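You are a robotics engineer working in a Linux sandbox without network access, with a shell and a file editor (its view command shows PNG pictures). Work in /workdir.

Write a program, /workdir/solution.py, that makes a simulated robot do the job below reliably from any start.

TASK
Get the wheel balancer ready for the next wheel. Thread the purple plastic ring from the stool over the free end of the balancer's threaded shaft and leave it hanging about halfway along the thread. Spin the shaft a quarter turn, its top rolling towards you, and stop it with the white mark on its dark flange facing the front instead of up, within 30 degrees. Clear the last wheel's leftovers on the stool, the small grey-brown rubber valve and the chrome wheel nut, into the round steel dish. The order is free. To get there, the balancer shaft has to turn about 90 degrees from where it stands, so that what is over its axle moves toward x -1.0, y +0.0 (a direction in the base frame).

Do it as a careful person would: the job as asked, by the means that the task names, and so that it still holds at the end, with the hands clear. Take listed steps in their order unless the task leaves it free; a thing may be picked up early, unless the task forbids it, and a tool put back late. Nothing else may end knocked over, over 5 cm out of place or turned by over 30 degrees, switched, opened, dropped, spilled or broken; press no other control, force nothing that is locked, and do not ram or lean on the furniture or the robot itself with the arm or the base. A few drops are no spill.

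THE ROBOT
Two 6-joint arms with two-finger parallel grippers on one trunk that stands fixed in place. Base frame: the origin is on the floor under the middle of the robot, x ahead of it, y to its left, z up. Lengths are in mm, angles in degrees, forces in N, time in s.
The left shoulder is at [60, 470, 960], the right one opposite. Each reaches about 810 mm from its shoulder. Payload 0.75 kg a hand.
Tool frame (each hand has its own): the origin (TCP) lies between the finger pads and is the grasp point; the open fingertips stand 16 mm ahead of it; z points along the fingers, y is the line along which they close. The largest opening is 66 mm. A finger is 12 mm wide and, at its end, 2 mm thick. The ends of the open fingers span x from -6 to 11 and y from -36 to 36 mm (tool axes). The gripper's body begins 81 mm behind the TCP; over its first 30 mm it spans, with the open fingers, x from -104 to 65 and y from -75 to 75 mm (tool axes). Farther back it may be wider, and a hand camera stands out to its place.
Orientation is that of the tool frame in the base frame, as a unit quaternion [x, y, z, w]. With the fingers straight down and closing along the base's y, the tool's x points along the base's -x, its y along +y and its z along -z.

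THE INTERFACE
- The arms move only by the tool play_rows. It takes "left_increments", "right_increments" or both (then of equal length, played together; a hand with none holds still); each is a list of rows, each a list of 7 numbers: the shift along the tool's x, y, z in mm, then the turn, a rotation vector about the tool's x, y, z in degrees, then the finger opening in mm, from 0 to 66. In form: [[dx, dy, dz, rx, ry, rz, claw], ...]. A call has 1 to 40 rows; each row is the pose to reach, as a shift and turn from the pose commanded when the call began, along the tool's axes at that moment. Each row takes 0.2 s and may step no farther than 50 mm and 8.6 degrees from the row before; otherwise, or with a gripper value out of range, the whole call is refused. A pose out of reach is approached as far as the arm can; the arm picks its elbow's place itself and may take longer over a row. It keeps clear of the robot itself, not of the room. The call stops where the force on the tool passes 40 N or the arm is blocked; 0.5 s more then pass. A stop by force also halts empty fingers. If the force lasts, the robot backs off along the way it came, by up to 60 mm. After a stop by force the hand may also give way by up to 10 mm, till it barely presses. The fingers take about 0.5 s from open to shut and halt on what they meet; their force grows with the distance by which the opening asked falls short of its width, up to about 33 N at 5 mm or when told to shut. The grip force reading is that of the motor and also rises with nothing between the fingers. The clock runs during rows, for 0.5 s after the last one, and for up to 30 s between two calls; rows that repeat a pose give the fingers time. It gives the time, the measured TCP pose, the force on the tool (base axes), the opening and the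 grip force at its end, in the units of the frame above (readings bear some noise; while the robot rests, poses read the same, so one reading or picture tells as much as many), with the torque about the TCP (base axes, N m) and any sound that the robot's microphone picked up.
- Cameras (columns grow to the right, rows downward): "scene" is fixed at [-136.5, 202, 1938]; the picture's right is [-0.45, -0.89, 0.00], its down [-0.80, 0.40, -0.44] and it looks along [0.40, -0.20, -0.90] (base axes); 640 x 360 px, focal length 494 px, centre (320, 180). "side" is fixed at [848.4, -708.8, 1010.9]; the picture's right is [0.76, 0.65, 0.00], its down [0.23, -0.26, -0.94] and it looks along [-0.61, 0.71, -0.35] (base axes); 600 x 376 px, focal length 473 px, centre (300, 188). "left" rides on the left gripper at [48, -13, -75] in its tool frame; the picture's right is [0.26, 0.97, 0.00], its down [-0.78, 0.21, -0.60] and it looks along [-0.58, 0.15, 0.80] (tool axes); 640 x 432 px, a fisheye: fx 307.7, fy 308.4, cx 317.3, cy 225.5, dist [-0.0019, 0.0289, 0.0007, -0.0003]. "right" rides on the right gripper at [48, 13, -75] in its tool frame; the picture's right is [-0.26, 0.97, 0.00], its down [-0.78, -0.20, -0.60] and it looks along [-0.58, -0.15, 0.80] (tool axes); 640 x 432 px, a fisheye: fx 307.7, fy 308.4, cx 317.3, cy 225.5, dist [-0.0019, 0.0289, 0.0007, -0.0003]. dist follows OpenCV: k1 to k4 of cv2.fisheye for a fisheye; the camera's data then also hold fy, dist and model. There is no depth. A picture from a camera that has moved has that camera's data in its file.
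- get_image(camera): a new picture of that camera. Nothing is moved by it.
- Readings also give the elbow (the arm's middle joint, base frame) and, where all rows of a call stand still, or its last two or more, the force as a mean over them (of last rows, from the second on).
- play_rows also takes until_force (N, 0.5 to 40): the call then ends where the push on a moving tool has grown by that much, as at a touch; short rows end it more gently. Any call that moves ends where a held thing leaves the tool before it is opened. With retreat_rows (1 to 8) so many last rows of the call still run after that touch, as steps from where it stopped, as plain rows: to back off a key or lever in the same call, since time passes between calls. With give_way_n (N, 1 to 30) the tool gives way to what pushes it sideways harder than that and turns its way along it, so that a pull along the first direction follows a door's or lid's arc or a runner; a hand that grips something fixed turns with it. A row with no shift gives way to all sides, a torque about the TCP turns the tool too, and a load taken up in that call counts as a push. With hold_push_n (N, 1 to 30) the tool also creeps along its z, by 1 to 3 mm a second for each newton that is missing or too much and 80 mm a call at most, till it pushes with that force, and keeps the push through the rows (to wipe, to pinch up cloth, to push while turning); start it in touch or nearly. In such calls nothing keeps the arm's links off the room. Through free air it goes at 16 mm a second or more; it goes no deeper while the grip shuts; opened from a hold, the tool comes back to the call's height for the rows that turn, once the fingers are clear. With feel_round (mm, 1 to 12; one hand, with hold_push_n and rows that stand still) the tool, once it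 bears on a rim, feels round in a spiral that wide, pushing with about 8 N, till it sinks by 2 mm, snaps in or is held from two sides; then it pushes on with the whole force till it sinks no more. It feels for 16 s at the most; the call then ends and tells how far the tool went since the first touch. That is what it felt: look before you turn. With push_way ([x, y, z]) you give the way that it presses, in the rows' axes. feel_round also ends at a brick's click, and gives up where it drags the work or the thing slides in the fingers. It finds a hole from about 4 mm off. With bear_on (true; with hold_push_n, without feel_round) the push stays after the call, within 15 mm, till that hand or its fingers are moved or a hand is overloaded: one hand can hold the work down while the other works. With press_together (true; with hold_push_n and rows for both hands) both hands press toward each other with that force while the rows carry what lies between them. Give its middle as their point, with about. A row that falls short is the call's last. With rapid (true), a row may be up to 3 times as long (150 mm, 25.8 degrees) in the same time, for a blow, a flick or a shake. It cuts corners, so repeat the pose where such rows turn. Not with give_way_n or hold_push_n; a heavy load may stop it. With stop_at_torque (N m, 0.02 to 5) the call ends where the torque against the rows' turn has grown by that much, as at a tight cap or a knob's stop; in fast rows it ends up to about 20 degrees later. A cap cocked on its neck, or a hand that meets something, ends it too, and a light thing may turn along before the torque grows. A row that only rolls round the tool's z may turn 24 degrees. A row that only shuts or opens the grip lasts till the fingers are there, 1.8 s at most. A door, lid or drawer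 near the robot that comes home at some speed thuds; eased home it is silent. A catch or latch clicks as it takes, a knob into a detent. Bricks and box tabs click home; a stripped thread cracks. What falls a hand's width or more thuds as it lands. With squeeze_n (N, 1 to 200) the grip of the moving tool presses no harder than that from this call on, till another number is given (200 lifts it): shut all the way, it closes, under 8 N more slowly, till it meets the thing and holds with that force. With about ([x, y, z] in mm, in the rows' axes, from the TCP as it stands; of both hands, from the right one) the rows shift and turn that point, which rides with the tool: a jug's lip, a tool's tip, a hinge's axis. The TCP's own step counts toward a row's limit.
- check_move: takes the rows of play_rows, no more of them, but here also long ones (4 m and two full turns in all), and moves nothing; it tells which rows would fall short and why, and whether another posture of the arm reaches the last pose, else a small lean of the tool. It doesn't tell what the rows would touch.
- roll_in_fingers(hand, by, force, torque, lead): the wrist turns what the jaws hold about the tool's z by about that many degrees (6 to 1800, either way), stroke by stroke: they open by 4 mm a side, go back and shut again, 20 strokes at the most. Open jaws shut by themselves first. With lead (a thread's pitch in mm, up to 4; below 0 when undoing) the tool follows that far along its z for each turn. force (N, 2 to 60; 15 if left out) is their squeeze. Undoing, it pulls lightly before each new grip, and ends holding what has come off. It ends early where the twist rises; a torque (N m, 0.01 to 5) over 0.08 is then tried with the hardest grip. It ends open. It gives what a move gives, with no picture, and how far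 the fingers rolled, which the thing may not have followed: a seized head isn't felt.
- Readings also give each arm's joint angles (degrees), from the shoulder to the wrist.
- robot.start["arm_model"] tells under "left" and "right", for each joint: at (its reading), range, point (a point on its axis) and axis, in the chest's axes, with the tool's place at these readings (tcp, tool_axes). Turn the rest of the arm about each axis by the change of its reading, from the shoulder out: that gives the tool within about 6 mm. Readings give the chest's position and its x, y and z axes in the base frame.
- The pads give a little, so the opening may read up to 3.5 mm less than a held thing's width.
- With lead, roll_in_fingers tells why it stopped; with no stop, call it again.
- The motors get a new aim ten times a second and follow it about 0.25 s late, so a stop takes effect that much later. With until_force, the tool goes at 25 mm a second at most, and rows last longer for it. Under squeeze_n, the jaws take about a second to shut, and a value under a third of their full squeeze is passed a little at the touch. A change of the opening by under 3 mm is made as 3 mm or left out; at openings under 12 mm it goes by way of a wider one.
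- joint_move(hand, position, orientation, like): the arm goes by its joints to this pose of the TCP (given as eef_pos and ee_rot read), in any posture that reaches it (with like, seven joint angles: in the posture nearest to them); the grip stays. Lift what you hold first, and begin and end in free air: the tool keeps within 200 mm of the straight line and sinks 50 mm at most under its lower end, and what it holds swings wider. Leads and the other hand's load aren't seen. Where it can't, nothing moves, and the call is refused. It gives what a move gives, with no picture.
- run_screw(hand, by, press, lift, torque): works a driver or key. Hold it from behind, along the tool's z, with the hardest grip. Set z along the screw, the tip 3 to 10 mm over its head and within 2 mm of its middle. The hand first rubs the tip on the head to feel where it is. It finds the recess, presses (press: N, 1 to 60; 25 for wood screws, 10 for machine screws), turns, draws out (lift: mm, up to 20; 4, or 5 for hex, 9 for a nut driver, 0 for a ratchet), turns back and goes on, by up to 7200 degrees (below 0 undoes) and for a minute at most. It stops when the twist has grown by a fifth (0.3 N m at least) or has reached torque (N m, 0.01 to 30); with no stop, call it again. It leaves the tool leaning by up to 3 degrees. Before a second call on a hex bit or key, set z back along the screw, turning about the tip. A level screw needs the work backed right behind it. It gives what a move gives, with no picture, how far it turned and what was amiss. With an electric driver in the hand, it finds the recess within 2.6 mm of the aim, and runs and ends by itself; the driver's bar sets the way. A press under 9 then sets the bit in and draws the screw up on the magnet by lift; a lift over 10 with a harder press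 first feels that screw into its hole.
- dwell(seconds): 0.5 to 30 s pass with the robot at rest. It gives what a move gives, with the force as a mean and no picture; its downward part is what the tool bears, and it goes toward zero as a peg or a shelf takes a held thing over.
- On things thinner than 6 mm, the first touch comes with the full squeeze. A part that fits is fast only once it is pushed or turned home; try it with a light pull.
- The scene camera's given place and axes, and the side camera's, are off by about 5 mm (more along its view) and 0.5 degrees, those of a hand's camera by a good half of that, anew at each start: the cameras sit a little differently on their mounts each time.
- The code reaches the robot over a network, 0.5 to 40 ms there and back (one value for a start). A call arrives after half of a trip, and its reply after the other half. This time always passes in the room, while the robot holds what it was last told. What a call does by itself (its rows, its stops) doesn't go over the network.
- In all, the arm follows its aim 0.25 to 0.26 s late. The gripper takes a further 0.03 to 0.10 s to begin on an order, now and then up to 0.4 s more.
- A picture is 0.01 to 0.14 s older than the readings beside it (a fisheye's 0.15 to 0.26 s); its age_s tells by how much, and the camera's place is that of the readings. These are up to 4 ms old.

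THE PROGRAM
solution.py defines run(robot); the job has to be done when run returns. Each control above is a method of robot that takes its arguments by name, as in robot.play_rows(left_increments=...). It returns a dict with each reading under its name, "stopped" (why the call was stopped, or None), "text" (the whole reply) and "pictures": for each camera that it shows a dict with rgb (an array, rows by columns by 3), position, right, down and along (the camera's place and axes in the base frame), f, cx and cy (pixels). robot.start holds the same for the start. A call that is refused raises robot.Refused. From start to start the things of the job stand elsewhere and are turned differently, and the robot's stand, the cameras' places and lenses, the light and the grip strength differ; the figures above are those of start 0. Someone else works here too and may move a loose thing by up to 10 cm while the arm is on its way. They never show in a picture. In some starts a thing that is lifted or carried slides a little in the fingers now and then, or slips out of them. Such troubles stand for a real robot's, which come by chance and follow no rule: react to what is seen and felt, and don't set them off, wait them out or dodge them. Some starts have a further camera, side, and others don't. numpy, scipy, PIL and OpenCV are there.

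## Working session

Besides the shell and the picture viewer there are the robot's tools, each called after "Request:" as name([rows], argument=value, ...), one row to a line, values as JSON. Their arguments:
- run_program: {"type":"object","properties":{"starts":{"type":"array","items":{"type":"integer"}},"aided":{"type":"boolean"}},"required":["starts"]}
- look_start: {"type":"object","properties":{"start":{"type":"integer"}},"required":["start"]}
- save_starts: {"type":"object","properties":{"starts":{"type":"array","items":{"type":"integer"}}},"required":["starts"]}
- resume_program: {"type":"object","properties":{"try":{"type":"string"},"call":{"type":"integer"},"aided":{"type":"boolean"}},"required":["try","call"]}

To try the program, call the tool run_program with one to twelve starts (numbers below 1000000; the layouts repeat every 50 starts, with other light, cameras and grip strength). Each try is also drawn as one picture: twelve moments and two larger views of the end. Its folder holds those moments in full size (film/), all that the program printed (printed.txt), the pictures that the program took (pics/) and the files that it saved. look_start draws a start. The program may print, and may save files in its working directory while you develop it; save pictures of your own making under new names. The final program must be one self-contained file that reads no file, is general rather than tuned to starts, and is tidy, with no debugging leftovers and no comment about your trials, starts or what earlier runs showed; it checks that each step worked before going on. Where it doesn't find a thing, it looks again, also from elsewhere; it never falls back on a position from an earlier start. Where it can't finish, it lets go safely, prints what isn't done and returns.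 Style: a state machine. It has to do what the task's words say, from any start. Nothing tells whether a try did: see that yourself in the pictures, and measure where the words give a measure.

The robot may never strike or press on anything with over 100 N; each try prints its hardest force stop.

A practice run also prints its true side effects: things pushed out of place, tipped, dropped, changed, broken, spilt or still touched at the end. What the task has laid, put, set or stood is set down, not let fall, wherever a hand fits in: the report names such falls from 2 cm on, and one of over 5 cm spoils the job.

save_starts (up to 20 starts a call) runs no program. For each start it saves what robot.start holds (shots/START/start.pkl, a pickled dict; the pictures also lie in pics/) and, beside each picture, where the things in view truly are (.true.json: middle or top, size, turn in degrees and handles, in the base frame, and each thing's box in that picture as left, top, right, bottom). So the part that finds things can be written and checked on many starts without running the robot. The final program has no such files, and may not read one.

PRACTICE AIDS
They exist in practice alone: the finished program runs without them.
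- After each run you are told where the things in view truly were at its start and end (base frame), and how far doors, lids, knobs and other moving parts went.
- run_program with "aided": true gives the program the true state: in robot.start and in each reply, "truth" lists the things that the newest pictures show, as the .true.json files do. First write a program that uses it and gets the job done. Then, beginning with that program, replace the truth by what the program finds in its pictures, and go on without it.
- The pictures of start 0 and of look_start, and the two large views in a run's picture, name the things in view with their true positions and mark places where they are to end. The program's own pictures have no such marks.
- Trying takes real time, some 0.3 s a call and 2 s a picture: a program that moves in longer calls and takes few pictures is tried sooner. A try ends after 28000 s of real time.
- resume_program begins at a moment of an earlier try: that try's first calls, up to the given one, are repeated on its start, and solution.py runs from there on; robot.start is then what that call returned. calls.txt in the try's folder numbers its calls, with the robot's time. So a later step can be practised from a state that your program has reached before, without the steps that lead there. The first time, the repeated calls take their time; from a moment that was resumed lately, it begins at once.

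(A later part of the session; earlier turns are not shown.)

```bash
cd /workdir && cat src/a_geometry.py src/b_arm.py
```

```text
import enum
import itertools
from dataclasses import dataclass, field

import cv2
import numpy as np
from scipy import ndimage
from scipy.optimize import least_squares
from scipy.spatial.transform import Rotation

# Lengths are in mm and angles in degrees.
AHEAD, LEFT, UP = np.eye(3)

# The things of the job.
STOOL_RADIUS, STOOL_HEIGHT = 164.0, 635.0
DISH_RADIUS, DISH_BORE, DISH_HEIGHT, DISH_FLOOR = 60.0, 47.0, 50.0, 14.0
NUT_RADIUS, NUT_HEIGHT = 11.0, 30.0
VALVE_RADIUS, VALVE_LENGTH = 9.0, 44.0
RING_BORE, RING_WALL, RING_LIP, RING_HEIGHT, RING_LIP_HEIGHT = 29.25, 34.25, 37.0, 9.0, 2.0
SHAFT_RADIUS, SHAFT_END_RADIUS, SHAFT_HEIGHT = 18.0, 17.0, 700.0
THREAD_LENGTH, THREAD_PITCH = 250.0, 8.1
FLANGE_RADIUS, FLANGE_WIDTH = 90.0, 20.0

# The robot.
WRIST_LENGTH, ARM_LENGTH, BENT_ARM_LENGTH = 200.0, 600.0, 550.0
CAMERA_PLACE = np.array([48.0, 13.0, -75.0])
FINGER_COLOUR = np.array([0.975, 1.0, 1.045], np.float32)
WIDE_OPEN, FULL_SQUEEZE = 66.0, 200.0
PLATFORM_FRONT, PLATFORM_UNDERSIDE, PLATFORM_TOP = 180.0, 780.0, 838.0


# ---------------------------------------------------------------- geometry

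def norm(vector):
    return float(np.linalg.norm(vector))


def unit(vectors):
    vectors = np.asarray(vectors, float)
    return vectors / np.linalg.norm(vectors, axis=-1, keepdims=True)


def across(vector, axis):
    """The part of a vector that is square to a unit axis."""
    return vector - np.multiply.outer(vector @ axis, axis)


def turn(rotation_vector):
    return cv2.Rodrigues(np.radians(np.asarray(rotation_vector, float)))[0]


def turn_of(matrix):
    return Rotation.from_matrix(matrix).as_rotvec(degrees=True)


def frame(z, y):
    """Axes with the given z and a y as near to the given one as can be."""
    z = unit(z)
    y = unit(across(np.asarray(y, float), z))
    return np.column_stack([np.cross(y, z), y, z])


def heading(degrees):
    angle = np.radians(degrees)
    return np.stack([np.cos(angle), np.sin(angle), np.zeros_like(angle)], axis=-1)


def at_height(point, z):
    return np.array([point[0], point[1], z])


def robust_fit(residuals, spread, scales, start=None):
    """Least squares that shrugs off outliers, each unknown having a zero-mean prior."""
    spread = np.asarray(spread, float)
    x = np.zeros(len(spread)) if start is None else start
    for scale in scales:
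        def weighted(x):
            r = residuals(x) / scale
            return np.concatenate([np.sign(r) * np.sqrt(np.log1p(r * r)), x / spread])

        def slopes(x):
            base = weighted(x)
            return np.column_stack([(weighted(x + step) - base) / 0.05 for step in 0.05 * np.eye(len(x))])

        x = least_squares(weighted, x, slopes, max_nfev=15, ftol=1e-4).x
    return x


# ---------------------------------------------------------------- hand cameras

def sample(image, pixels, outside=0.0):
    """Interpolated image values at an array of (column, row) positions."""
    shape = pixels.shape[:-1]
    grid = np.asarray(pixels, np.float32).reshape(-1, shape[-1], 2)
    values = cv2.remap(image, grid, None, cv2.INTER_LINEAR, borderValue=(outside,) * 4)
    return values.reshape(shape + image.shape[2:])


def blur(image, sigma):
    return cv2.GaussianBlur(image, (0, 0), sigma)


def finger_points(opening, side):
    """Points round one finger, in the tool frame."""
    sections = np.array([(16, -4, 9, 2), (-10, -10, 14, 14), (-44, -11, 24, 20), (-50, -12, 29, 24),
                         (-80, -14, 29, 24)], float)
    z = np.array([16, 10, 4, -3, -10, -20, -31, -44, -50, -62, -80.0])
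    back, front, thick = (np.interp(-z, -sections[:, 0], sections[:, k]) for k in (1, 2, 3))
    return np.stack([np.column_stack([x, side * (opening / 2 + y), z])
                     for x in (back, front) for y in (0 * z, thick)], axis=1)


class View:
    """A fisheye picture, with the camera's pose and that of the hand that carries it."""

    def __init__(self, picture, tool, tool_axes, opening):
        self.rgb = np.asarray(picture["rgb"], np.float32)
        self.focal = np.array([picture["f"], picture["fy"]])
        self.centre = np.array([picture["cx"], picture["cy"]])
        self.distortion = np.r_[np.asarray(picture["dist"], float)[::-1], 1.0]
        self.position = np.array(picture["position"], float)
        self.axes = frame(picture["along"], picture["down"])
        self.tool, self.tool_axes, self.opening = tool, tool_axes, opening

    def project(self, points):
        local = (points - self.position) @ self.axes
        radius = np.hypot(local[..., 0], local[..., 1]) + 1e-9
        angle = np.arctan2(radius, local[..., 2])
        stretch = angle * np.polyval(self.distortion, angle * angle) / radius
        return self.centre + self.focal * local[..., :2] * stretch[..., None]

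    def rays(self, pixels):
        offset = (pixels - self.centre) / self.focal
        radius = np.linalg.norm(offset, axis=-1, keepdims=True) + 1e-12
        angle = radius
        for _ in range(8):
            angle = radius / np.polyval(self.distortion, angle * angle)
        return np.concatenate([np.sin(angle) * offset / radius, np.cos(angle)], axis=-1) @ self.axes.T

    def on_plane(self, pixels, z):
        rays = self.rays(pixels)
        return self.position + rays * (z - self.position[2]) / rays[..., 2:]

    def from_tool(self, points):
        return self.tool + points @ self.tool_axes.T

    def to_tool(self, points):
        return (points - self.tool) @ self.tool_axes

    def fingers(self):
        mask = np.zeros(self.rgb.shape[:2], np.uint8)
        for side in (-1, 1):
            pixels = self.project(self.from_tool(finger_points(self.opening, side)))
            for upper, lower in zip(pixels, pixels[1:]):
                cv2.fillConvexPoly(mask, cv2.convexHull(np.vstack([upper, lower]).astype(np.int32)), 1)
        return mask

    def clear(self, margin=6):
        """1 where the picture shows the room, 0 on the fingers and beyond the lens's rim."""
        mask = np.zeros(self.rgb.shape[:2], np.uint8)
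        cv2.circle(mask, tuple(int(v) for v in self.centre), int(1.08 * self.focal[0]), 1, -1)
        return cv2.erode(mask & ~self.fingers(), np.ones((2 * margin + 1,) * 2, np.uint8)).astype(np.float32)

    def colour_cast(self):
        """The camera's gain in each colour, read off the grey fingers."""
        colours = blur(self.rgb, 3)[self.fingers() > 0]
        colours = colours[colours[:, 1] > 15]
        return np.median(colours / colours[:, 1:2], axis=0) / FINGER_COLOUR


class Mount:
    """Where a hand camera really sits, learnt from the outline of the fingertips in its pictures."""

    TIP = np.array([(-1, 0, 17), (1, 1.5, 17), (7, 0, 17), (9, 1.5, 17),
                    (-10.5, 2.6, -9.5), (-6.5, 14, -9.5), (13.6, 2.6, -9.5), (13.8, 14, -9.5)])

    def __init__(self):
        self.shifts = np.mgrid[-6.3:6.4:0.7, -6.3:6.4:0.7, -8:8.1:1].reshape(3, -1).T
        self.evidence = -0.0005 * np.sum(self.shifts ** 2, axis=1)

    @property
    def shift(self):
        return self.shifts[np.argmax(self.evidence)]

    @property
    def known(self):
        return self.evidence.max() > 1.5

    def learn(self, view):
        light = np.log(blur(view.rgb.max(axis=-1), 1.0) + 20)
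        fits = []
        for side in (-1, 1):
            corners = view.from_tool((self.TIP + [0, view.opening / 2, 0]) * [1, side, 1])
            pixels = view.project(corners)
            hull = cv2.convexHull(pixels.astype(np.float32), returnPoints=False)[:, 0]
            points, normals = [], []
            for a, b in zip(hull, np.roll(hull, -1)):
                edge = pixels[b] - pixels[a]
                for share in np.arange(2, norm(edge) - 2, 4) / norm(edge) if min(a, b) < 4 else []:
                    points.append(corners[a] + share * (corners[b] - corners[a]))
                    normals.append(unit([edge[1], -edge[0]]))
            pixels = view.project(np.array(points) - (self.shifts @ view.tool_axes.T)[:, None])
            steps = sample(light, pixels + 1.5 * np.array(normals)) - sample(light, pixels - 1.5 * np.array(normals))
            fits.append(np.mean(steps / (np.abs(steps) + 0.3), axis=1))
        if min(fit.max() for fit in fits) > 0.35:
            self.evidence += np.mean(fits, axis=0)


# ---------------------------------------------------------------- arms

class Setback(Exception):
    """A step did not work out."""


class OutOfReach(Setback):
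    """A move was not begun."""


@dataclass
class Load:
    """What a hand holds."""
    outline: np.ndarray  # Points round it, in the tool frame.
    rest_axes: np.ndarray  # Tool axes with which it can be set down.


class Link:
    """The robot together with its latest readings."""

    def __init__(self, robot):
        self.robot, self.readings = robot, robot.start

    def call(self, control, **arguments):
        try:
            self.readings = getattr(self.robot, control)(**arguments)
        except self.robot.Refused as refusal:
            raise OutOfReach(f"{control} was refused: {refusal}") from refusal
        return self.readings


class Arm:
    """One arm. Its aim leads the wanted path by what the joints' friction holds back."""

    ROWS_PER_CALL = 20
    FRICTION_LIMIT = 20.0  # The largest shortfall that is put down to friction.
    BLOCKED = 13.0  # A shortfall that is too large for a hand near its work.

    def __init__(self, link, side):
        self.link, self.side = link, side
        start = link.robot.start
        model = start["arm_model"][side]
        chest, chest_axes = np.array(start["chest position"]), np.array(start["chest axes"])
        self.used = np.flatnonzero(np.any(model["axis"], axis=1))
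        self.model_joints = np.array(model["at"])[self.used]
        self.model_axes = unit(np.array(model["axis"])[self.used] @ chest_axes)
        self.model_points = chest + np.array(model["point"])[self.used] @ chest_axes
        self.model_tool = chest + np.array(model["tcp"]) @ chest_axes
        _, tool_y, tool_z = np.array(model["tool_axes"]) @ chest_axes
        self.model_tool_axes = frame(tool_z, tool_y)
        self.lower, self.upper = np.array(model["range"])[self.used].T
        self.shoulder = self.model_points[1]
        self.lead = {+1: np.array([0.2, 0.1, 0.5, 0.0, 0.25, 0.0]),
                     -1: np.array([-0.2, -1.5, -0.4, 0.0, -0.35, 0.0])}
        self.aim = self.position, self.axes
        self.claw = WIDE_OPEN
        self.load = None
        self.mount, self.colour_cast = Mount(), None

    def reading(self, name):
        return np.array(self.link.readings[f"{self.side}_{name}"], float)

    @property
    def position(self):
        return self.reading("eef_pos")

    @property
    def axes(self):
        return Rotation.from_quat(self.reading("ee_rot")).as_matrix()

    @property
    def opening(self):
        return float(self.reading("width"))

    @property
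    def joints(self):
        return self.inverse(self.position, self.axes, self.reading("joint angles")[self.used])[0]

    def forward(self, joints):
        """The tool's pose, and its change per degree of each joint."""
        rotation, shift, axes, points = np.eye(3), np.zeros(3), [], []
        for axis, point, angle in zip(self.model_axes, self.model_points, joints - self.model_joints):
            axes.append(rotation @ axis)
            points.append(rotation @ point + shift)
            rotation = rotation @ turn(axis * angle)
            shift = points[-1] - rotation @ point
        position = rotation @ self.model_tool + shift
        jacobian = np.hstack([np.radians(np.cross(axes, position - np.array(points))), axes]).T
        return position, rotation @ self.model_tool_axes, jacobian

    def inverse(self, position, axes, joints):
        """The joint angles for a pose, found from the given ones, and how far they miss it."""
        weights = np.array([1, 1, 1, 3, 3, 3.0])
        for _ in range(25):
            p, a, jacobian = self.forward(joints)
            error = weights * np.r_[position - p, turn_of(axes @ a.T)]
            if norm(error) < 0.1:
                break
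            jacobian = weights[:, None] * jacobian
            step = np.linalg.solve(jacobian.T @ jacobian + 0.05 * np.eye(6), jacobian.T @ error)
            joints = np.clip(joints + step * min(1.0, 25 / np.abs(step).max()), self.lower, self.upper)
        return joints, norm(error)

    def outward(self, point):
        """The level direction from the shoulder to a point."""
        return unit(across(point - self.shoulder, UP))

    def postures(self, position, axes):
        """The joint angles that reach a pose with range to spare; first those with the wrist bent forward."""
        wrist = position - WRIST_LENGTH * axes[:, 2]
        if norm(wrist - self.shoulder) > ARM_LENGTH:
            return []
        bearing = np.cross(self.outward(self.model_tool), self.outward(wrist)) @ self.model_axes[0]
        for bend in (50, -40):
            joints = np.array([self.model_joints[0] + np.degrees(np.arcsin(bearing)), 40, 90, 0, bend, 0.0])
            _, reached, jacobian = self.forward(joints)
            roll = np.degrees(np.arctan2(axes[:, 1] @ -reached[:, 0], axes[:, 1] @ reached[:, 1]))
            joints[5] = np.clip(roll * np.sign(jacobian[3:, 5] @ reached[:, 2]), -170, 170)
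            joints, miss = self.inverse(position, axes, joints)
            if miss < 1:
                twin = (joints * [1, 1, 1, 1, -1, 1] + [180, 180, 180, 0, 180, 0]) % 360 - 180
                lower, upper = self.lower + [5, 4, 42, 50, 5, 15], self.upper - [5, 4, 15, 50, 5, 15]
                return sorted((j for j in (joints, twin) if np.all((j > lower) & (j < upper))), key=lambda j: -j[4])
        return []

    def reaches(self, positions, axes):
        """Whether the hand can work at all these places, its wrist well bent."""
        return all(any(joints[4] > 10 for joints in self.postures(p, axes)) for p in positions)

    def posture(self, position, axes):
        for joints in self.postures(position, axes):
            return joints
        raise OutOfReach(f"the {self.side} arm cannot reach {position.round()}")

    def follow(self, poses, hold=2, learn=True):
        """Lead the tool through poses that lie close together."""
        joints = turning_point = self.joints
        lead = self.inverse(*self.aim, joints)[0] - joints
        way, aims = np.zeros(6), []
        for position, axes in poses:
            joints, miss = self.inverse(position, axes, joints)
            if miss > 8:
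                raise OutOfReach(f"the {self.side} arm cannot reach {position.round()}")
            moving = np.abs(joints - turning_point) > 0.12
            way = np.where(moving, np.sign(joints - turning_point), way)
            turning_point = np.where(moving, joints, turning_point)
            lead = np.select([way > 0, way < 0], [self.lead[+1], self.lead[-1]], lead)
            aims.append(self.forward(np.clip(joints + lead, self.lower, self.upper))[:2])
        self.play(aims + aims[-1:] * hold)
        if learn and norm(position - self.position) < self.FRICTION_LIMIT:
            reached = self.joints
            shortfall = np.clip(joints - reached, -1.0, 1.0) * [1, 1, 1, 0, 1, 0]
            for sign in (+1, -1):
                self.lead[sign] += np.where(way == sign, 0.6 * shortfall, 0)
                self.lead[sign] = sign * np.clip(sign * self.lead[sign], -1.0, 3.0)

    def play(self, aims, **options):
        """Send aims as rows, splitting any step that is longer than a row may be."""
        steps, (position, axes) = [], self.aim
        for p, a in aims:
            twist = turn_of(axes.T @ a)
            parts = int(max(norm(p - position) / 45, norm(twist) / 8)) + 1
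            steps += [(position + (p - position) * k / parts, axes @ turn(twist * k / parts))
                      for k in range(1, parts + 1)]
            position, axes = p, a
        for start in range(0, len(steps), self.ROWS_PER_CALL):
            batch, (position, axes) = steps[start:start + self.ROWS_PER_CALL], self.aim
            rows = [[*((p - position) @ axes).tolist(), *turn_of(axes.T @ a).tolist(), self.claw] for p, a in batch]
            reply = self.link.call("play_rows", **{f"{self.side}_increments": rows}, **options)
            self.arrive(reply, batch[-1])

    def arrive(self, reply, aim):
        reason = reply["stopped"]
        self.aim = (self.position, self.axes) if reason else aim
        if reason and "left the tool" in reason:
            self.load = None
        if reason:
            raise Setback(reason)

    def move(self, position, axes=None, pace=20.0, **options):
        """Go straight to a pose, at most `pace` mm a row."""
        start, start_axes = self.position, self.axes
        twist = np.zeros(3) if axes is None else turn_of(start_axes.T @ axes)
        shares = self.eased(max(norm(position - start) / pace, norm(twist) / 5))
        self.follow([(start + s * (position - start), start_axes @ turn(s * twist)) for s in shares], **options)

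    def overreach(self, position, axes):
        """How much farther the wrist is from the shoulder than with the elbow well bent."""
        return max(norm(position - WRIST_LENGTH * axes[:, 2] - self.shoulder) - BENT_ARM_LENGTH, 0)

    def route(self, position, axes):
        """Poses along a straight line, the hand turning the way that its joints allow and the elbow staying bent."""
        start, end = self.joints, self.posture(position, axes)
        allowed = max(self.overreach(self.position, self.axes), self.overreach(position, axes))
        poses = []
        for share in self.eased(max(norm(position - self.position) / 15, np.abs(end - start).max() / 6)):
            p, a = self.position + share * (position - self.position), self.forward(start + share * (end - start))[1]
            poses.append((p - max(self.overreach(p, a) - allowed, 0) * self.outward(p - WRIST_LENGTH * a[:, 2]), a))
        return poses

    def swing(self, position, axes):
        """Go to a pose by the joints, through free air."""
        like = np.zeros(7)
        like[self.used] = self.posture(position, axes)
        reply = self.link.call("joint_move", hand=self.side, position=position.tolist(),
                               orientation=Rotation.from_matrix(axes).as_quat().tolist(), like=like.tolist())
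        self.arrive(reply, (position, axes))

    def settle(self, position, axes, tolerance=1.5, **options):
        """Go to a pose and take out what the readings show to be left."""
        for _ in range(4):
            self.move(position, axes, **options)
            if norm(position - self.position) > self.BLOCKED:
                raise Setback(f"the {self.side} hand is blocked")
            if norm(position - self.position) < tolerance:
                return

    @staticmethod
    def eased(rows):
        """Shares of a move for each row, with a gentle start and end."""
        steps = np.ones(int(rows) + 1)
        if rows > 1.5:
            steps = np.r_[0.4, steps, 0.4]
        return np.cumsum(steps) / steps.sum()

    def grip(self, opening, squeeze=FULL_SQUEEZE):
        self.claw = float(opening)
        self.play([self.aim] * (4 if squeeze == FULL_SQUEEZE else 9), squeeze_n=squeeze)

    def look(self):
        picture = self.link.robot.get_image(camera=self.side)["pictures"][self.side]
        view = View(picture, self.position, self.axes, self.opening)
        if self.colour_cast is None:
            self.colour_cast = view.colour_cast()
        view.rgb = view.rgb / self.colour_cast
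        if self.claw > 20 and not self.mount.known:
            self.mount.learn(view)
        view.position += view.tool_axes @ self.mount.shift
        return view

    def views(self, poses):
        """A picture from each of the poses that the arm can swing to."""
        for pose in poses:
            try:
                self.swing(*pose)
            except OutOfReach:
                continue
            self.link.call("dwell", seconds=0.5)
            yield self.look()

    def viewpoint(self, eye, target, y, slant):
        """The pose that has the camera at `eye` see `target` `slant` degrees off the fingers' line."""
        mirror = 1 if self.side == "right" else -1
        axes = frame(target - eye, y) @ frame([-np.tan(np.radians(slant)), -0.13 * mirror, 1], LEFT).T
        return eye - axes @ (CAMERA_PLACE * [1, mirror, 1]), axes
```

```bash
cd /workdir && cat src/c_stool.py src/d_ring.py src/e_shaft.py
```

```text
# ---------------------------------------------------------------- seeing the stool

def disc(radius, half=None):
    """A soft-edged round stencil, its radius in pixels."""
    half = int(radius) + 1 if half is None else half
    distance = np.hypot(*np.mgrid[-half:half + 1, -half:half + 1])
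    return np.clip(radius - distance + 0.5, 0, 1).astype(np.float32)


def correlate(image, stencil):
    return cv2.filter2D(np.asarray(image, np.float32), -1, stencil, borderType=cv2.BORDER_CONSTANT)


def peak(scores):
    return np.unravel_index(np.argmax(scores), scores.shape)


class Plan:
    """A view redrawn true to scale on a plane, which is level unless its second axis is given."""

    def __init__(self, view, centre, half, step, second_axis=LEFT):
        offsets = np.arange(-half, half + step / 2, step)
        self.points = centre + offsets[:, None, None] * AHEAD + offsets[None, :, None] * second_axis
        self.pixels, self.step = view.project(self.points), step
        self.rgb = sample(view.rgb, self.pixels)
        self.seen = sample(view.clear(), self.pixels) > 0.99

    def distance(self, point):
        return np.linalg.norm((self.points - point)[..., :2], axis=-1)


def brightness(plan):
    return np.log(plan.rgb[..., 1] + plan.rgb[..., 2] + 30)


def warmth(plan):
    red, _, blue = np.moveaxis(plan.rgb, -1, 0)
    return (red - blue) / (red + blue + 20)


def spot_stool(view):
    """Roughly where the warm-coloured round seat is, or None."""
    plan = Plan(view, np.array([430.0, -260.0, STOOL_HEIGHT]), 440, 5)
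    warm = warmth(plan)
    warm = np.clip((warm - np.clip(np.median(warm[plan.seen]), -0.04, 0.04) - 0.06) / 0.06, -1, 1) * plan.seen
    seat, around = disc(STOOL_RADIUS / 5, 44), disc(43, 44)
    scores = (correlate(warm + 0.5 * plan.seen, seat) - correlate(warm + plan.seen, around - seat)) / seat.sum()
    scores[plan.distance(plan.points.mean((0, 1))) > 280] = 0
    return plan.points[peak(scores)] if scores.max() > 0.15 else None


def first_edges(view, pixels, normals, reach):
    """Going outward along each normal, the first sharp edge after a smooth stretch."""
    offsets = np.arange(-reach - 6, reach + 1.0)
    lines = pixels[:, None] + offsets[:, None] * normals[:, None]
    colours = sample(np.log(blur(view.rgb, 1.0) + 20), lines)
    steps = np.linalg.norm(np.gradient(colours, axis=1), axis=-1)
    roughness = np.maximum.accumulate(steps, axis=1)[:, :-5]
    scores = (np.minimum(steps[:, 5:], 0.12) + 0.1 * steps[:, 5:]) / (roughness + 0.03)
    best = 5 + np.clip(np.argmax(scores, axis=1), 0, scores.shape[1] - 4)
    rows = np.arange(len(pixels))[:, None]
    window = best[:, None] + np.arange(-3, 4)
    weights = steps[rows, window] ** 3 + 1e-12
    found = (offsets[window] * weights).sum(axis=1) / weights.sum(axis=1)
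    clear = sample(view.clear(4), lines)[rows, window].min(axis=1) > 0.99
    return pixels + found[:, None] * normals, clear & (scores.max(axis=1) > 0.5)


def trace_disc(view, centre, radius, reaches, second_axis=LEFT):
    """An evenly coloured disc's centre and radius, from its rim; and the share of the rim that fits."""
    angles = np.radians(np.arange(0, 360, 1.5))[:, None]
    circle = np.cos(angles) * AHEAD + np.sin(angles) * second_axis

    def middle(x):
        return centre + x[0] * AHEAD + x[1] * second_axis

    def rim(x):
        return view.project(middle(x) + (radius + x[2]) * circle)

    x, support = np.zeros(3), 0.0
    for reach in reaches:
        pixels = rim(x)
        tangents = unit(np.roll(pixels, -1, axis=0) - np.roll(pixels, 1, axis=0))
        normals = np.column_stack([-tangents[:, 1], tangents[:, 0]])
        normals *= np.sign(np.sum(normals * (pixels - pixels.mean(axis=0))))
        edges, usable = first_edges(view, pixels, normals, reach)

        def misses(x):
            return np.sum((rim(x) - edges) * normals, axis=1)[usable]

        x = robust_fit(misses, [30, 30, 1], (reach / 5, reach / 10), x)
        support = np.sum(np.abs(misses(x)) < reach / 4) / len(circle)
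    return middle(x), radius + x[2], support


def find_stool(view):
    """The seat's centre, or None."""
    rough = spot_stool(view)
    if rough is None:
        return None
    centre, radius, support = trace_disc(view, rough, STOOL_RADIUS, (45, 20, 8))
    return centre if support > 0.15 and abs(radius - STOOL_RADIUS) < 12 else rough


@dataclass
class Sighting:
    centre: np.ndarray  # On what the thing rests on.
    score: float
    axis: np.ndarray = None  # The long side of a thing that lies.


def mean_over(plan, feature, region):
    """The mean of a feature over a region round each point, counting hidden parts as unknown."""
    stencil = np.asarray(region, np.float32) / np.sum(region)
    share = correlate(plan.seen, stencil)
    return np.where(share > 0.4, correlate(feature * plan.seen, stencil) / np.maximum(share, 0.4), np.nan)


def offsets(plan, half, degrees=0.0):
    """Distances along and across a heading, for the points of a stencil."""
    count = int(half / plan.step)
    x, y = np.mgrid[-count:count + 1, -count:count + 1] * plan.step
    along = heading(degrees)
    return x * along[0] + y * along[1], y * along[0] - x * along[1]


def sectors(plan, inner, outer, count):
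    x, y = offsets(plan, outer + 1)
    band = np.clip(np.minimum(np.hypot(x, y) - inner, outer - np.hypot(x, y)) / plan.step + 0.5, 0, 1)
    index = ((np.arctan2(y, x) / (2 * np.pi) + 0.5) * count).astype(int) % count
    return [band * (index == k) for k in range(count)]


def best_of(plan, scores, allowed, axis=None):
    scores = np.where(allowed(plan.points) & np.isfinite(scores), scores, -9)
    return Sighting(plan.points[peak(scores)], float(scores.max()), axis)


def find_dish(view, stool, expected=None):
    """The foot of the dish, or None. Its rim is a sharp circle with grey inside and the seat's colour outside."""
    plan = Plan(view, stool + DISH_HEIGHT * UP, 220, 1.2)
    over_seat = np.linalg.norm(view.on_plane(plan.pixels, stool[2]) - stool, axis=-1) < STOOL_RADIUS - 8
    if np.sum(plan.seen & over_seat) < 1500:
        return None
    warm = warmth(plan)
    warm = np.clip((warm - np.percentile(warm[plan.seen & over_seat], 85)) / 0.08 + 1.3, -1, 1)
    down, right = np.gradient(blur(np.log(plan.rgb + 20), 0.8), axis=(0, 1))
    edges = np.sum((down + 1j * right) ** 2, axis=-1)
    edges *= plan.seen / (np.abs(edges) + 0.003)
    x, y = offsets(plan, 80)
    distance, twice = np.hypot(x, y), np.exp(2j * np.arctan2(y, x))

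    def total(feature, band, weights=1.0):
        return correlate(feature, (band * weights / band.sum()).astype(np.float32))

    colour = total(warm * plan.seen * over_seat, np.abs(distance - 70) < 5)
    colour -= total(warm * plan.seen * over_seat, distance < 53)
    bands = [np.clip(1.8 - np.abs(distance - radius) / plan.step, 0, 1) for radius in np.arange(55, 64, 1.2)]
    circles = np.max([total(edges.real, band, twice.real) + total(edges.imag, band, twice.imag) for band in bands], 0)
    scores = (circles + 0.25 * colour) / np.sqrt(np.maximum(total(plan.seen, bands[4]), 0.4))
    dish = best_of(plan, scores, lambda p: np.linalg.norm((p - stool)[..., :2], axis=-1) < STOOL_RADIUS - 25)
    as_expected = expected is not None and norm(across(dish.centre - expected, UP)) < 25
    return dish.centre - DISH_HEIGHT * UP if dish.score > (0.35 if as_expected else 0.55) else None


def find_standing_nut(view, centre, half, allowed):
    """A bright annulus round a dark bore."""
    plan = Plan(view, centre + NUT_HEIGHT * UP, half + 12, 0.5 + half / 400)
    light = brightness(plan)
    bore = mean_over(plan, light, disc(4.5 / plan.step))
    arcs = np.array([mean_over(plan, light, arc) for arc in sectors(plan, 6, 7.8, 8)])
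    arcs = np.sort(np.where(np.isfinite(arcs), arcs, bore + 0.1), axis=0)
    nut = best_of(plan, arcs[:4].mean(axis=0) - bore, allowed)
    return Sighting(nut.centre - NUT_HEIGHT * UP, nut.score)


def find_lying_nut(view, centre, half, allowed):
    """A nut-sized oblong that is colder in colour, or brighter, than the seat on most of its sides."""
    ring = cv2.dilate(purple_region(view)[0].astype(np.float32), np.ones((7, 7)))

    def seat_likeness(plan):
        light = brightness(plan)
        glare = np.maximum(light - np.median(light[plan.seen & allowed(plan.points)].tolist() or [0]) - 0.2, 0)
        return np.where(sample(ring, plan.pixels) > 0, 0.12, np.clip(warmth(plan), -0.05, 0.12) - 0.06 * glare)

    plan = Plan(view, centre + NUT_RADIUS * UP, half + 25, 1.0)
    likeness = seat_likeness(plan)
    core = np.max([mean_over(plan, likeness, part) for part in sectors(plan, -1, 8, 3)], axis=0)
    arcs = np.nan_to_num([mean_over(plan, likeness, arc) for arc in sectors(plan, 17, 23, 10)], nan=-1.0)
    spot = best_of(plan, np.sort(arcs, axis=0)[2] - core - np.maximum(core, 0), allowed)
    plan = Plan(view, spot.centre, 40, 0.7)
    near, likeness = plan.distance(spot.centre), seat_likeness(plan)
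    chrome = np.clip((np.median(likeness[near < 7]) - likeness) / max(spot.score, 0.03) + 1.2, 0, 1)
    slant, sightings = (spot.centre - view.position) / (view.position - spot.centre)[2], []
    for degrees in np.arange(0.0, 180, 6):
        (along, side), axis = offsets(plan, 30, degrees), heading(degrees)
        beyond = np.maximum(np.abs(along) - NUT_HEIGHT / 2 - 3 * abs(slant @ axis),
                            np.abs(side) - 0.9 * NUT_RADIUS * norm(np.cross(slant, axis)))
        scores = mean_over(plan, chrome, beyond < 0) - mean_over(plan, chrome, (beyond > 0) & (beyond < 6))
        sightings.append(best_of(plan, scores, lambda p: near < 10, axis))
    nut = max(sightings, key=lambda sighting: sighting.score)
    return Sighting(nut.centre - NUT_RADIUS * UP, spot.score, nut.axis)


def find_valve(view, centre, half, allowed):
    """A green tip on a body that is paler or greyer than its flanks."""
    def greenness(plan):
        red, green, blue = np.moveaxis(plan.rgb, -1, 0)
        green = (green - 0.55 * red - 0.45 * blue) / (red + green + blue + 30) * 10
        return np.maximum(green - np.median(green[plan.seen].tolist() or [0]), 0)

    plan = Plan(view, centre + VALVE_RADIUS * UP, half + 30, 1.2)
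    green = greenness(plan)
    around = np.fmax.reduce([mean_over(plan, green, arc) for arc in sectors(plan, 11, 16, 4)])
    tip = best_of(plan, mean_over(plan, green, disc(3.5 / plan.step)) - around, allowed)
    plan = Plan(view, tip.centre, 44, 0.7)
    green, pallor, sightings = greenness(plan), brightness(plan) - 3 * warmth(plan), []
    for degrees in np.arange(0.0, 360, 6):
        along, side = offsets(plan, 38, degrees)
        body, width = (along > 8) & (along < 35), 4.3 + 0.15 * (along - 7)
        stem = mean_over(plan, green, (np.abs(along) < 6.5) & (np.abs(side) < 3.2))
        flanks = [mean_over(plan, pallor, body & (np.abs(sign * side - width - 2) < 1.5)) for sign in (-1, 1)]
        contrast = mean_over(plan, pallor, body & (np.abs(side) < width - 1)) - np.fmax(*flanks)
        sighting = best_of(plan, stem + 1.5 * contrast, lambda p: plan.distance(tip.centre) < 6, heading(degrees))
        sightings.append(sighting)
    valve = max(sightings, key=lambda sighting: sighting.score)
    return Sighting(valve.centre + 15.5 * valve.axis - VALVE_RADIUS * UP, tip.score, valve.axis)


# ---------------------------------------------------------------- seeing the ring

@dataclass
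class Ring:
    centre: np.ndarray
    normal: np.ndarray  # Points away from the face that has the lip.
    quality: float

    def outline(self):
        axes = frame(self.normal, np.eye(3)[np.argmin(np.abs(self.normal))])
        rim = self.centre + RING_LIP * heading(np.arange(0, 360, 30.0)) @ axes.T
        return np.vstack([rim + side * RING_HEIGHT / 2 * self.normal for side in (-1, 1)])


def purple_region(view):
    """Where the picture is purple, and the border of that region to a part of a pixel."""
    red, green, blue = np.moveaxis(blur(view.rgb, 0.9), -1, 0)
    level = np.minimum(1.6 * (red - green), blue - green) / (red + green + blue + 20) - 0.085
    labels, count = ndimage.label(level > 0)
    sizes = np.bincount(labels[level > 0.03], minlength=count + 1)
    region = np.isin(labels, np.flatnonzero(sizes >= max(25, 0.05 * sizes.max())))
    rows, columns = np.nonzero(region & ~ndimage.binary_erosion(region, border_value=1))
    slope = np.stack(np.gradient(level)[::-1], axis=-1)[rows, columns]
    shift = slope * (level[rows, columns] / (np.sum(slope * slope, axis=1) + 1e-9))[:, None]
    return region, np.column_stack([columns, rows]) - np.clip(shift, -1, 1)


def thinned(items, count):
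    return items[np.linspace(0, len(items) - 1, min(count, len(items))).astype(int)]


def ring_gaps(rays, centre, normal):
    """By how much rays from the origin miss the ring; below zero where they hit it."""
    def to_box(radius, height, outer, top):
        a = np.maximum(RING_BORE - radius, radius - outer)
        b = np.maximum(-height, height - top)
        return np.hypot(np.maximum(a, 0), np.maximum(b, 0)) + np.minimum(np.maximum(a, b), 0)

    def gaps(depths):
        offsets = rays[:, None] * depths[..., None] - centre
        height = offsets @ normal
        radius = np.sqrt(np.abs(np.einsum("ijk,ijk->ij", offsets, offsets) - height * height))
        height += RING_HEIGHT / 2
        return np.minimum(to_box(radius, height, RING_WALL, RING_HEIGHT),
                          to_box(radius, height, RING_LIP, RING_LIP_HEIGHT))

    depths = (rays @ centre)[:, None] + np.arange(-38, 39, 2.0)
    nearest = np.take_along_axis(depths, gaps(depths).argmin(axis=1)[:, None], axis=1)
    return gaps(nearest + np.linspace(-2, 2, 21)).min(axis=1)


def find_ring(view, normal, slant, expected=None, least_quality=0.45):
    """The ring's pose, given its normal to within about `slant` degrees; or None."""
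    region, border = purple_region(view)
    clear = view.clear(5)
    border = thinned(border[sample(clear, border[None])[0] > 0.99], 260) if len(border) else border
    if len(border) < 40:
        return None
    body = thinned(np.argwhere(region)[:, ::-1].astype(float), 150)
    to_region = ndimage.distance_transform_edt(~region).astype(np.float32) * clear
    rays, focal = view.rays(border), view.focal[0]
    basis = frame(normal, np.eye(3)[np.argmin(np.abs(normal))])
    circle = (RING_BORE + RING_WALL) / 2 * heading(np.arange(0, 360, 3.0))

    def fitted(seed):
        def pose(x):
            return seed + x[:3], basis @ turn([x[3], x[4], 0])

        def rough_misses(x):
            centre, axes = pose(x)
            pixels = view.project(centre + circle @ axes.T)
            to_circle = np.linalg.norm(body[:, None] - pixels, axis=-1).min(axis=1)
            thickness = 3.0 * focal / norm(centre - view.position)
            return np.r_[np.maximum(to_circle - thickness, 0), sample(to_region, pixels[None, ::2])[0]]

        def fine_misses(x):
            centre, axes = pose(x)
            offset = centre - view.position
            return ring_gaps(rays, offset, axes[:, 2]) * focal / norm(offset) - x[5]

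        x = robust_fit(rough_misses, [100, 100, 100, slant / 3, slant / 3], (20, 5))
        x = robust_fit(fine_misses, [100, 100, 100, slant / 3, slant / 3, 0.4], (2.5, 0.8), np.r_[x, 0])
        centre, axes = pose(x)
        pixels = view.project(centre + circle @ axes.T)[None]
        covered = np.mean((sample(to_region, pixels) < 2)[sample(clear, pixels) > 0.5].tolist() or [0])
        return Ring(centre, axes[:, 2], np.mean(np.abs(fine_misses(x)) < 1.2) * np.sqrt(covered))

    likeness = rays @ rays.T
    ends = rays[list(peak(-likeness))]
    seeds = [view.position + unit(ends.sum(axis=0)) * 2 * RING_LIP / norm(ends[0] - ends[1])]
    ring = max(map(fitted, seeds + ([] if expected is None else [expected])), key=lambda r: r.quality)
    return ring if ring.quality > least_quality else None


# ---------------------------------------------------------------- seeing the shaft

@dataclass
class Shaft:
    middle: np.ndarray  # Of the thread.
    axis: np.ndarray  # From the free end toward the flange.
    score: float

    def at(self, along):
        return self.middle + along * self.axis


def ridges(view, points):
    """The thread's ripple along the rows of a 1 mm grid: its phase, and how pure it is."""
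    pixels = view.project(points)
    seen = sample(view.clear(8), pixels) > 0.99
    light = np.log(sample(view.rgb.mean(axis=-1), pixels) + 40)
    light = ndimage.gaussian_filter1d(light, THREAD_PITCH / 8, axis=1)
    detail = (light - ndimage.gaussian_filter1d(light, THREAD_PITCH / 3, axis=1)) * seen
    wave = detail * np.exp(-2j * np.pi * np.arange(points.shape[1]) / THREAD_PITCH)
    wave = ndimage.gaussian_filter(wave, (1.2, THREAD_PITCH))
    purity = np.abs(wave) / (np.sqrt(ndimage.gaussian_filter(detail ** 2, (1.2, THREAD_PITCH))) + 0.005)
    return wave / (np.abs(wave) + 1e-9), (purity - 0.3) * seen


def best_band(purity, width, slopes):
    """The score, grid place and slope of the thread-sized band with the purest ripple."""
    half = int(THREAD_LENGTH / 2)
    side, along = np.mgrid[-width // 2 - 22:width // 2 + 23, -half:half + 1]
    bands = []
    for slope in slopes:
        stencil = np.clip(width / 2 + 0.5 - np.abs(side - along * np.tan(np.radians(slope))), 0, 1)
        scores = correlate(purity, (stencil / stencil.sum()).astype(np.float32))
        bands.append((float(scores.max()), peak(scores), np.tan(np.radians(slope))))
    return max(bands)


def spot_shaft(view):
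    """Roughly where the middle of the thread lies, or None."""
    plan = Plan(view, np.array([440.0, 160.0, SHAFT_HEIGHT + 12]), 280, 1.0)
    score, place, _ = best_band(ridges(view, plan.points)[1], 40, np.arange(-8, 9, 2))
    return plan.points[place] + 14 * unit(plan.points[place] - view.position) if score > 0.06 else None


def find_shaft(view, guess):
    """The thread's pose near a guess: sideways from its outline, in depth from its pitch. Or None."""
    shaft = Shaft(guess, LEFT, 0.0)
    side, along = np.mgrid[-55:56, -190:191]
    bulge = np.sqrt(np.maximum((SHAFT_RADIUS - 1) ** 2 - side ** 2, 0))
    lag = int(3 * THREAD_PITCH)
    for slopes in (np.arange(-8, 9, 2), np.arange(-2, 2.1, 0.5), np.arange(-1, 1.1, 0.25), [0.0]):
        offset = view.position - shaft.middle
        distance, toward = norm(across(offset, shaft.axis)), unit(across(offset, shaft.axis))
        sideways = np.cross(toward, shaft.axis)
        points = shaft.at(along[..., None]) + side[..., None] * sideways + bulge[..., None] * toward
        phase, purity = ridges(view, points)
        score, place, slope = best_band(purity, 2 * int(SHAFT_RADIUS), slopes)
        if score < 0.03:
            return None
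        inside = (np.abs(side - side[place] - slope * (along - along[place])) < 14)
        phase = phase * np.maximum(purity, 0) * inside * (np.abs(along - along[place]) < THREAD_LENGTH / 2)
        drifts = np.sum(phase[:, lag:] * np.conj(phase[:, :-lag]), axis=0)
        from_foot = along[0, lag:] - lag / 2 - offset @ shaft.axis
        excess = np.angle(drifts) * THREAD_PITCH / (2 * np.pi * lag) * (distance - SHAFT_RADIUS)
        weights = np.abs(drifts) / np.abs(drifts).max()
        depth, dip = robust_fit(lambda x: weights * (excess - x[0] - 2 * np.radians(x[1]) * from_foot),
                                [10, 0.7], (distance / 25,))
        middle = shaft.at(along[place]) + side[place] * sideways
        scale = 1 + (depth + np.radians(dip) * (along[place] - offset @ shaft.axis)) / distance
        shaft = Shaft(view.position + scale * (middle - view.position),
                      unit(shaft.axis + slope * sideways - np.radians(dip) * toward), score)
    return shaft if shaft.score > 0.08 else None


def find_shaft_end(view, guess):
    """The centre of the shaft's evenly grey end face, seen from near its axis; or None."""
    plan = Plan(view, guess, 80, 0.7, UP)
    light, discs = brightness(plan), []
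    for radius in SHAFT_END_RADIUS * np.arange(0.8, 1.21, 0.05):
        face = disc((radius - 1.5) / plan.step)
        grey = mean_over(plan, light, face)
        unevenness = np.sqrt(np.abs(mean_over(plan, light * light, face) - grey * grey))
        steps = [grey - mean_over(plan, light, arc) for arc in sectors(plan, radius + 0.5, radius + 2.5, 12)]
        scores = np.mean(np.clip(np.nan_to_num(steps), 0, 0.4), axis=0) - 2 * unevenness
        discs.append((best_of(plan, scores, lambda p: np.linalg.norm(p - guess, axis=-1) < 55), radius))
    face, radius = max(discs, key=lambda pair: pair[0].score)
    centre, radius, support = trace_disc(view, face.centre, radius, (6, 4), UP)
    if face.score < 0.05 or support < 0.4:
        return None
    return view.position + (centre - view.position) * SHAFT_END_RADIUS / radius


def round_shaft(degrees):
    """The direction that many degrees from straight up toward the robot."""
    angle = np.radians(np.asarray(degrees, float))[..., None]
    return np.cos(angle) * UP - np.sin(angle) * AHEAD


@dataclass
class Flange:
    along: float  # From the thread's middle to the rim's middle.
    mark: float  # Degrees from straight up toward the robot; None if the mark is not seen.


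def find_flange(view, shaft):
    """The rim as an even band between two edges, and the white mark on it; or None."""
    angles = np.arange(-90, 200, np.degrees(1 / FLANGE_RADIUS))
    along = (THREAD_LENGTH + FLANGE_WIDTH) / 2 + np.arange(-50, 51.0)
    outward = unit(across(round_shaft(angles), shaft.axis))[:, None]
    points = shaft.at(along[:, None]) + (FLANGE_RADIUS + 1) * outward
    pixels = view.project(points)
    facing = np.sum(unit(view.position - points) * outward, axis=-1)
    seen = (sample(view.clear(3), pixels) > 0.99) & (facing > 0.2)
    colours = ndimage.gaussian_filter(np.log(sample(view.rgb, pixels) + 20), (2, 0.6, 0))
    steps = np.minimum(np.linalg.norm(np.gradient(colours, axis=1), axis=-1), 0.15)
    edges = np.sum(steps * seen, axis=0) / np.maximum(seen.sum(axis=0), 60)
    half, sharpest = int(FLANGE_WIDTH / 2), ndimage.maximum_filter1d(edges, 3)
    bands = np.minimum(np.roll(sharpest, half), np.roll(sharpest, -half)) - ndimage.uniform_filter1d(edges, 13)
    middle = 2 * half + np.argmax(bands[2 * half:-2 * half])
    seen = seen[:, middle - half] & seen[:, middle + half]
    if bands[middle] < 0.04 or not seen.any():
        return None
    light = colours.min(axis=-1)
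    rim = light[:, middle - 3:middle + 4].mean(axis=1)
    flanks = [light[:, middle + side * half - 2:middle + side * half + 3].min(axis=1) for side in (-1, 1)]
    contrast = ndimage.uniform_filter1d(rim - np.max([*flanks, 0 * rim + np.median(rim[seen])], axis=0), 7) * seen
    return Flange(float(along[middle]), float(angles[np.argmax(contrast)]) if contrast.max() > 0.5 else None)


def find_hanging_ring(view, shaft):
    """How far from the thread's middle the ring hangs, or None if it does not pass in front of the thread."""
    region, _ = purple_region(view)
    rays = view.rays(np.argwhere(region)[:, ::-1].astype(float))
    offset, square = shaft.middle - view.position, across(rays, shaft.axis)
    nearest = rays * (square @ offset / np.sum(square * square, axis=1))[:, None] - offset
    along, aside = nearest @ shaft.axis, nearest @ unit(np.cross(offset, shaft.axis))
    on_thread = (np.abs(along) < THREAD_LENGTH / 2 + 10) & (np.abs(aside) < 2 * RING_LIP)
    if min(np.sum(on_thread & (np.abs(aside - side) < 5)) for side in (-8, 8)) < 15:
        return None
    return float(np.median(along[on_thread & (np.abs(aside) > SHAFT_RADIUS - 4)]))
```

```bash
cd /workdir && cat src/f_plan.py
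```

```text
# ---------------------------------------------------------------- planning

DOWN = frame(-UP, LEFT)  # Fingers straight down, the camera on the robot's side.
PAD = np.array([2.0, 0.0, 0.0])  # The middle of the pads, in the tool frame.
RING_IN_PINCH = np.array([2.0, 29.0, 13.0])  # The ring's centre when it is held by its wall.
RING_IN_GRIP = np.array([2.0, 0.0, 39.0])  # The ring's centre when it is held by its faces.


@dataclass(frozen=True)
class Kind:
    """A loose thing's bulk, as upright cylinders along its axis, and how it is gripped."""
    name: str
    radius: float
    height: float
    spread: tuple
    opening: float
    tip_height: float  # Of the fingertips over the seat.
    least_width: float = 0.0

    def feet(self, sighting):
        return sighting.centre + np.multiply.outer(self.spread, 0 * UP if sighting.axis is None else sighting.axis)

    def outline(self, sighting):
        rims = self.feet(sighting)[:, None] + self.radius * heading(np.arange(0, 360, 45.0))
        return np.vstack([*rims, *(rims + self.height * UP)])


RING = Kind("ring", RING_LIP, RING_HEIGHT, (0,), 26.0, 2.5)
NUT = Kind("wheel nut", NUT_RADIUS, NUT_HEIGHT, (-5, 5), 44.0, 4.0, 12.0)
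VALVE = Kind("valve", VALVE_RADIUS, 2 * VALVE_RADIUS, (-13, 0, 13), 34.0, 3.0, 3.0)


def hand_points(opening):
    """Points on the fingers, and points on the gripper's body and the wrist, in the tool frame."""
    fingers = np.vstack([finger_points(opening, side).reshape(-1, 3) for side in (-1, 1)])
    body = list(itertools.product(np.linspace(-104, 65, 6), np.linspace(-75, 75, 6), (-81, -111)))
    wrist = [45 * heading(np.arange(0, 360, 60.0)) + [0, 0, z] for z in (-160, -200, -240)]
    return fingers, np.vstack([body, *wrist])


def corner_gaps(first, second):
    """The distance to a solid corner, from the distances to the planes of its two faces."""
    return np.hypot(np.maximum(first, 0), np.maximum(second, 0)) + np.minimum(np.maximum(first, second), 0)


def cylinder_gaps(points, foot, radius, height, bore=-np.inf):
    offsets = points - foot
    distance = np.hypot(offsets[..., 0], offsets[..., 1])
    return corner_gaps(np.maximum(bore - distance, distance - radius), offsets[..., 2] - height)


def leaning(yaws, leans):
    """Tool axes for fingers that close along one of the yaws, upright or leaning to any side."""
    tilts = [np.eye(3)] + [turn(lean * heading(way)) for lean in leans for way in np.arange(0, 360, 45.0)]
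    return np.array([frame(-UP, heading(yaw)) @ tilt for yaw in yaws for tilt in tilts])


def angle_between(axes, other):
    cosine = (np.einsum("...ij,ij->...", axes, other) - 1) / 2
    return np.degrees(np.arccos(np.clip(cosine, -1, 1)))


def placed(points, positions, axes):
    """Points of the tool frame in the base frame, for each of some poses."""
    return positions[:, None] + points @ axes.transpose(0, 2, 1)


@dataclass
class Room:
    """Where things were last seen."""
    shaft: Shaft = None
    stool: np.ndarray = None  # The centre of the seat's top.
    dish: np.ndarray = None
    on_seat: dict = field(default_factory=dict)
    in_dish: dict = field(default_factory=dict)

    def shift(self, offset, dish_only=False):
        """Move the dish with its contents, or the stool with all that is on it."""
        self.dish = self.dish + offset
        for sighting in [*self.in_dish.values(), *([] if dish_only else self.on_seat.values())]:
            sighting.centre = sighting.centre + offset
        if not dish_only:
            self.stool = self.stool + offset

    def on_bare_seat(self, points):
        from_stool, from_dish = (np.linalg.norm((points - p)[..., :2], axis=-1) for p in (self.stool, self.dish))
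        return (from_stool < STOOL_RADIUS + 10) & (from_dish > DISH_RADIUS)

    def dish_spots(self):
        radii = (14, 20, 26) if self.in_dish else (17,)
        return np.vstack([self.dish + DISH_FLOOR * UP + radius * heading(np.arange(0, 360, 30.0)) for radius in radii])

    def seat_spots(self):
        spots = np.vstack([self.stool + radius * heading(np.arange(0, 360, 30.0)) for radius in (40, 80, 115)])
        return spots[self.on_bare_seat(spots)]

    def gaps(self, points, but=None):
        """How far points are from the robot's platform, the shaft and what stands on the seat."""
        x, y, z = np.moveaxis(points, -1, 0)
        gaps = [corner_gaps(x - PLATFORM_FRONT - 10, np.maximum(PLATFORM_UNDERSIDE - z, z - PLATFORM_TOP) - 10),
                cylinder_gaps(points, self.dish, DISH_RADIUS + 1, DISH_HEIGHT, DISH_BORE)]
        if self.shaft is not None:
            end = self.shaft.at(-THREAD_LENGTH / 2)
            gaps.append(corner_gaps(np.hypot(x - end[0], z - end[2]) - SHAFT_RADIUS, end[1] - y) - 15)
        for kind, sighting in [*self.on_seat.items(), *self.in_dish.items()]:
            if kind is not but:
                gaps += [cylinder_gaps(points, foot, kind.radius, kind.height) for foot in kind.feet(sighting)]
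        return np.min(gaps, axis=0)

    def hand_gaps(self, positions, axes, opening, but=None):
        """The room that the hand has in each of some poses; its body counts as a little larger."""
        fingers, body = (placed(points, positions, axes) for points in hand_points(opening))
        body_gaps = np.minimum(self.gaps(body), body[..., 2] - self.stool[2]) - 8
        return np.minimum(self.gaps(fingers, but).min(axis=1), body_gaps.min(axis=1))


def best_pose(arm, positions, axes, merits, lifts):
    """The pose with most merit that the arm reaches, along with the given offsets from it."""
    for k in np.argsort(-merits):
        if np.isfinite(merits[k]) and arm.reaches(positions[k] + lifts[k], axes[k]):
            return positions[k], axes[k]
    raise Setback(f"the {arm.side} hand finds no pose with room for it")


def plan_grasp(room, arm, kind, present=None, inertia=0.0):
    """A pose for gripping a thing on the seat; turning from the present axes costs `inertia` a degree."""
    sighting = room.on_seat[kind]
    if sighting.axis is None:
        yaws = np.arange(0, 360, 15.0)
    else:
        yaws = np.degrees(np.arctan2(sighting.axis[1], sighting.axis[0])) + np.array([-90, 90, -78, 78, -102, 102])
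    axes = leaning(yaws, (7, 14, 21, 28))
    if present is not None:
        axes = np.concatenate([axes, [present]])
    y, z = axes[:, :, 1], axes[:, :, 2]
    positions = sighting.centre + min(kind.height / 2, 12) * UP - axes @ PAD
    if kind is RING:
        positions -= (RING_BORE + RING_WALL) / 2 * unit(across(y, UP))
    lowest = placed(hand_points(kind.opening)[0], positions, axes)[..., 2].min(axis=1)
    positions += z * ((sighting.centre[2] + kind.tip_height - lowest) / z[:, 2])[:, None]
    gaps = np.min([room.hand_gaps(positions - back * z, axes, kind.opening, kind) for back in (0, 35, 80)], axis=0)
    merits = np.where(gaps > -3, 2 * np.minimum(gaps, 6) + np.minimum(gaps, 16), -np.inf)
    merits -= 0.25 * np.degrees(np.arccos(np.minimum(-z[:, 2], 1))) + 25 * np.abs(y[:, 2])
    if sighting.axis is not None:
        merits -= 60 * (y @ sighting.axis) ** 2
    if present is None:
        merits -= 0.01 * angle_between(axes, frame(-UP, np.cross(UP, arm.outward(sighting.centre))))
    else:
        merits -= inertia * np.minimum(angle_between(axes, present), 60)
    return best_pose(arm, positions, axes, merits, np.stack([0 * z, -80 * z, 0 * z + 75 * UP], axis=1))


def carrying_axes(arm, place, axes):
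    """The given axes turned about the vertical, as they are or leaning along the arm."""
    tilts = [turn(lean * np.cross(arm.outward(place), UP)) for lean in (0, -10, 10, 20, 30)]
    return [tilt @ turn(yaw * UP) @ axes for tilt in tilts for yaw in np.arange(0, 360, 20.0)]


def plan_set_down(room, arm, spots, options, opening):
    """The pose, with one of some axes, that has the hand's load just over the freest of some spots."""
    upright = options[0][2]
    axes, spots = (np.array(column) for column in zip(*itertools.product(options, spots)))
    outline = arm.load.outline
    positions = spots - axes @ outline.mean(axis=0)
    hanging = placed(np.vstack([outline, hand_points(opening)[0]]), positions, axes)
    positions[:, 2] += spots[:, 2] + 2 - hanging[..., 2].min(axis=1)
    gaps = np.min([room.hand_gaps(positions + lift * UP, axes, opening) for lift in (0, 55)]
                  + [room.gaps(placed(outline, positions, axes)).min(axis=1)], axis=0)
    tilt = np.degrees(np.arccos(np.clip(axes[:, 2] @ upright, -1, 1)))
    merits = np.where(gaps > -6, 2 * np.minimum(gaps, 4) + np.minimum(gaps, 12), -np.inf)
    merits -= 0.3 * tilt + 0.04 * angle_between(axes, arm.axes)
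    merits -= (0.1 if len(options) == 1 else 0.02) * np.linalg.norm(positions - arm.position, axis=1)
    return best_pose(arm, positions, axes, merits, np.tile([0 * UP, 75 * UP], (len(axes), 1, 1)))


def plan_hand_over(room, left, right, ring):
    """Poses over the seat for the right hand, which offers the ring it holds, and for the left, which takes it."""
    held = frame(-ring.normal, LEFT)
    for height, aside, ahead, slope in itertools.product((135, 165, 200), (70, 100, 130), (0, 35, 70), (40, 30, 50)):
        centre = room.stool + [ahead, aside, height]
        giving, taking = turn(slope * AHEAD) @ DOWN @ held.T, turn((slope - 90) * AHEAD) @ DOWN
        poses = (centre - giving @ ring.centre, giving), (centre - taking @ RING_IN_GRIP, taking)
        if all(room.hand_gaps(np.array([p, p - 80 * a[:, 2]]), np.array([a, a]), 50).min() > 20
               and arm.reaches([p + 20 * a[:, 2], p - 80 * a[:, 2]], a) for arm, (p, a) in zip((right, left), poses)):
            return poses
    raise Setback("the hands find no place to meet")


def plan_threading(arm, end):
    """Axes that have the ring as square to the shaft as the arm can reach, from before its end to its middle."""
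    way = end + [(5, -38, 0), (0, -40, 100), (0, THREAD_LENGTH / 4, 0), (0, THREAD_LENGTH / 2, 0)]
    for askew, slope in itertools.product((0, 4, 8, 12, 16, 20), (35, 42, 28)):
        axes = turn(-slope * LEFT) @ turn(-askew * AHEAD) @ DOWN
        positions = way - axes @ RING_IN_GRIP
        clear = (positions - WRIST_LENGTH * axes[:, 2])[:, 0].min() > PLATFORM_FRONT + 35
        if clear and arm.reaches(positions, axes):
            return axes
    raise Setback("the shaft's end is out of reach")
```

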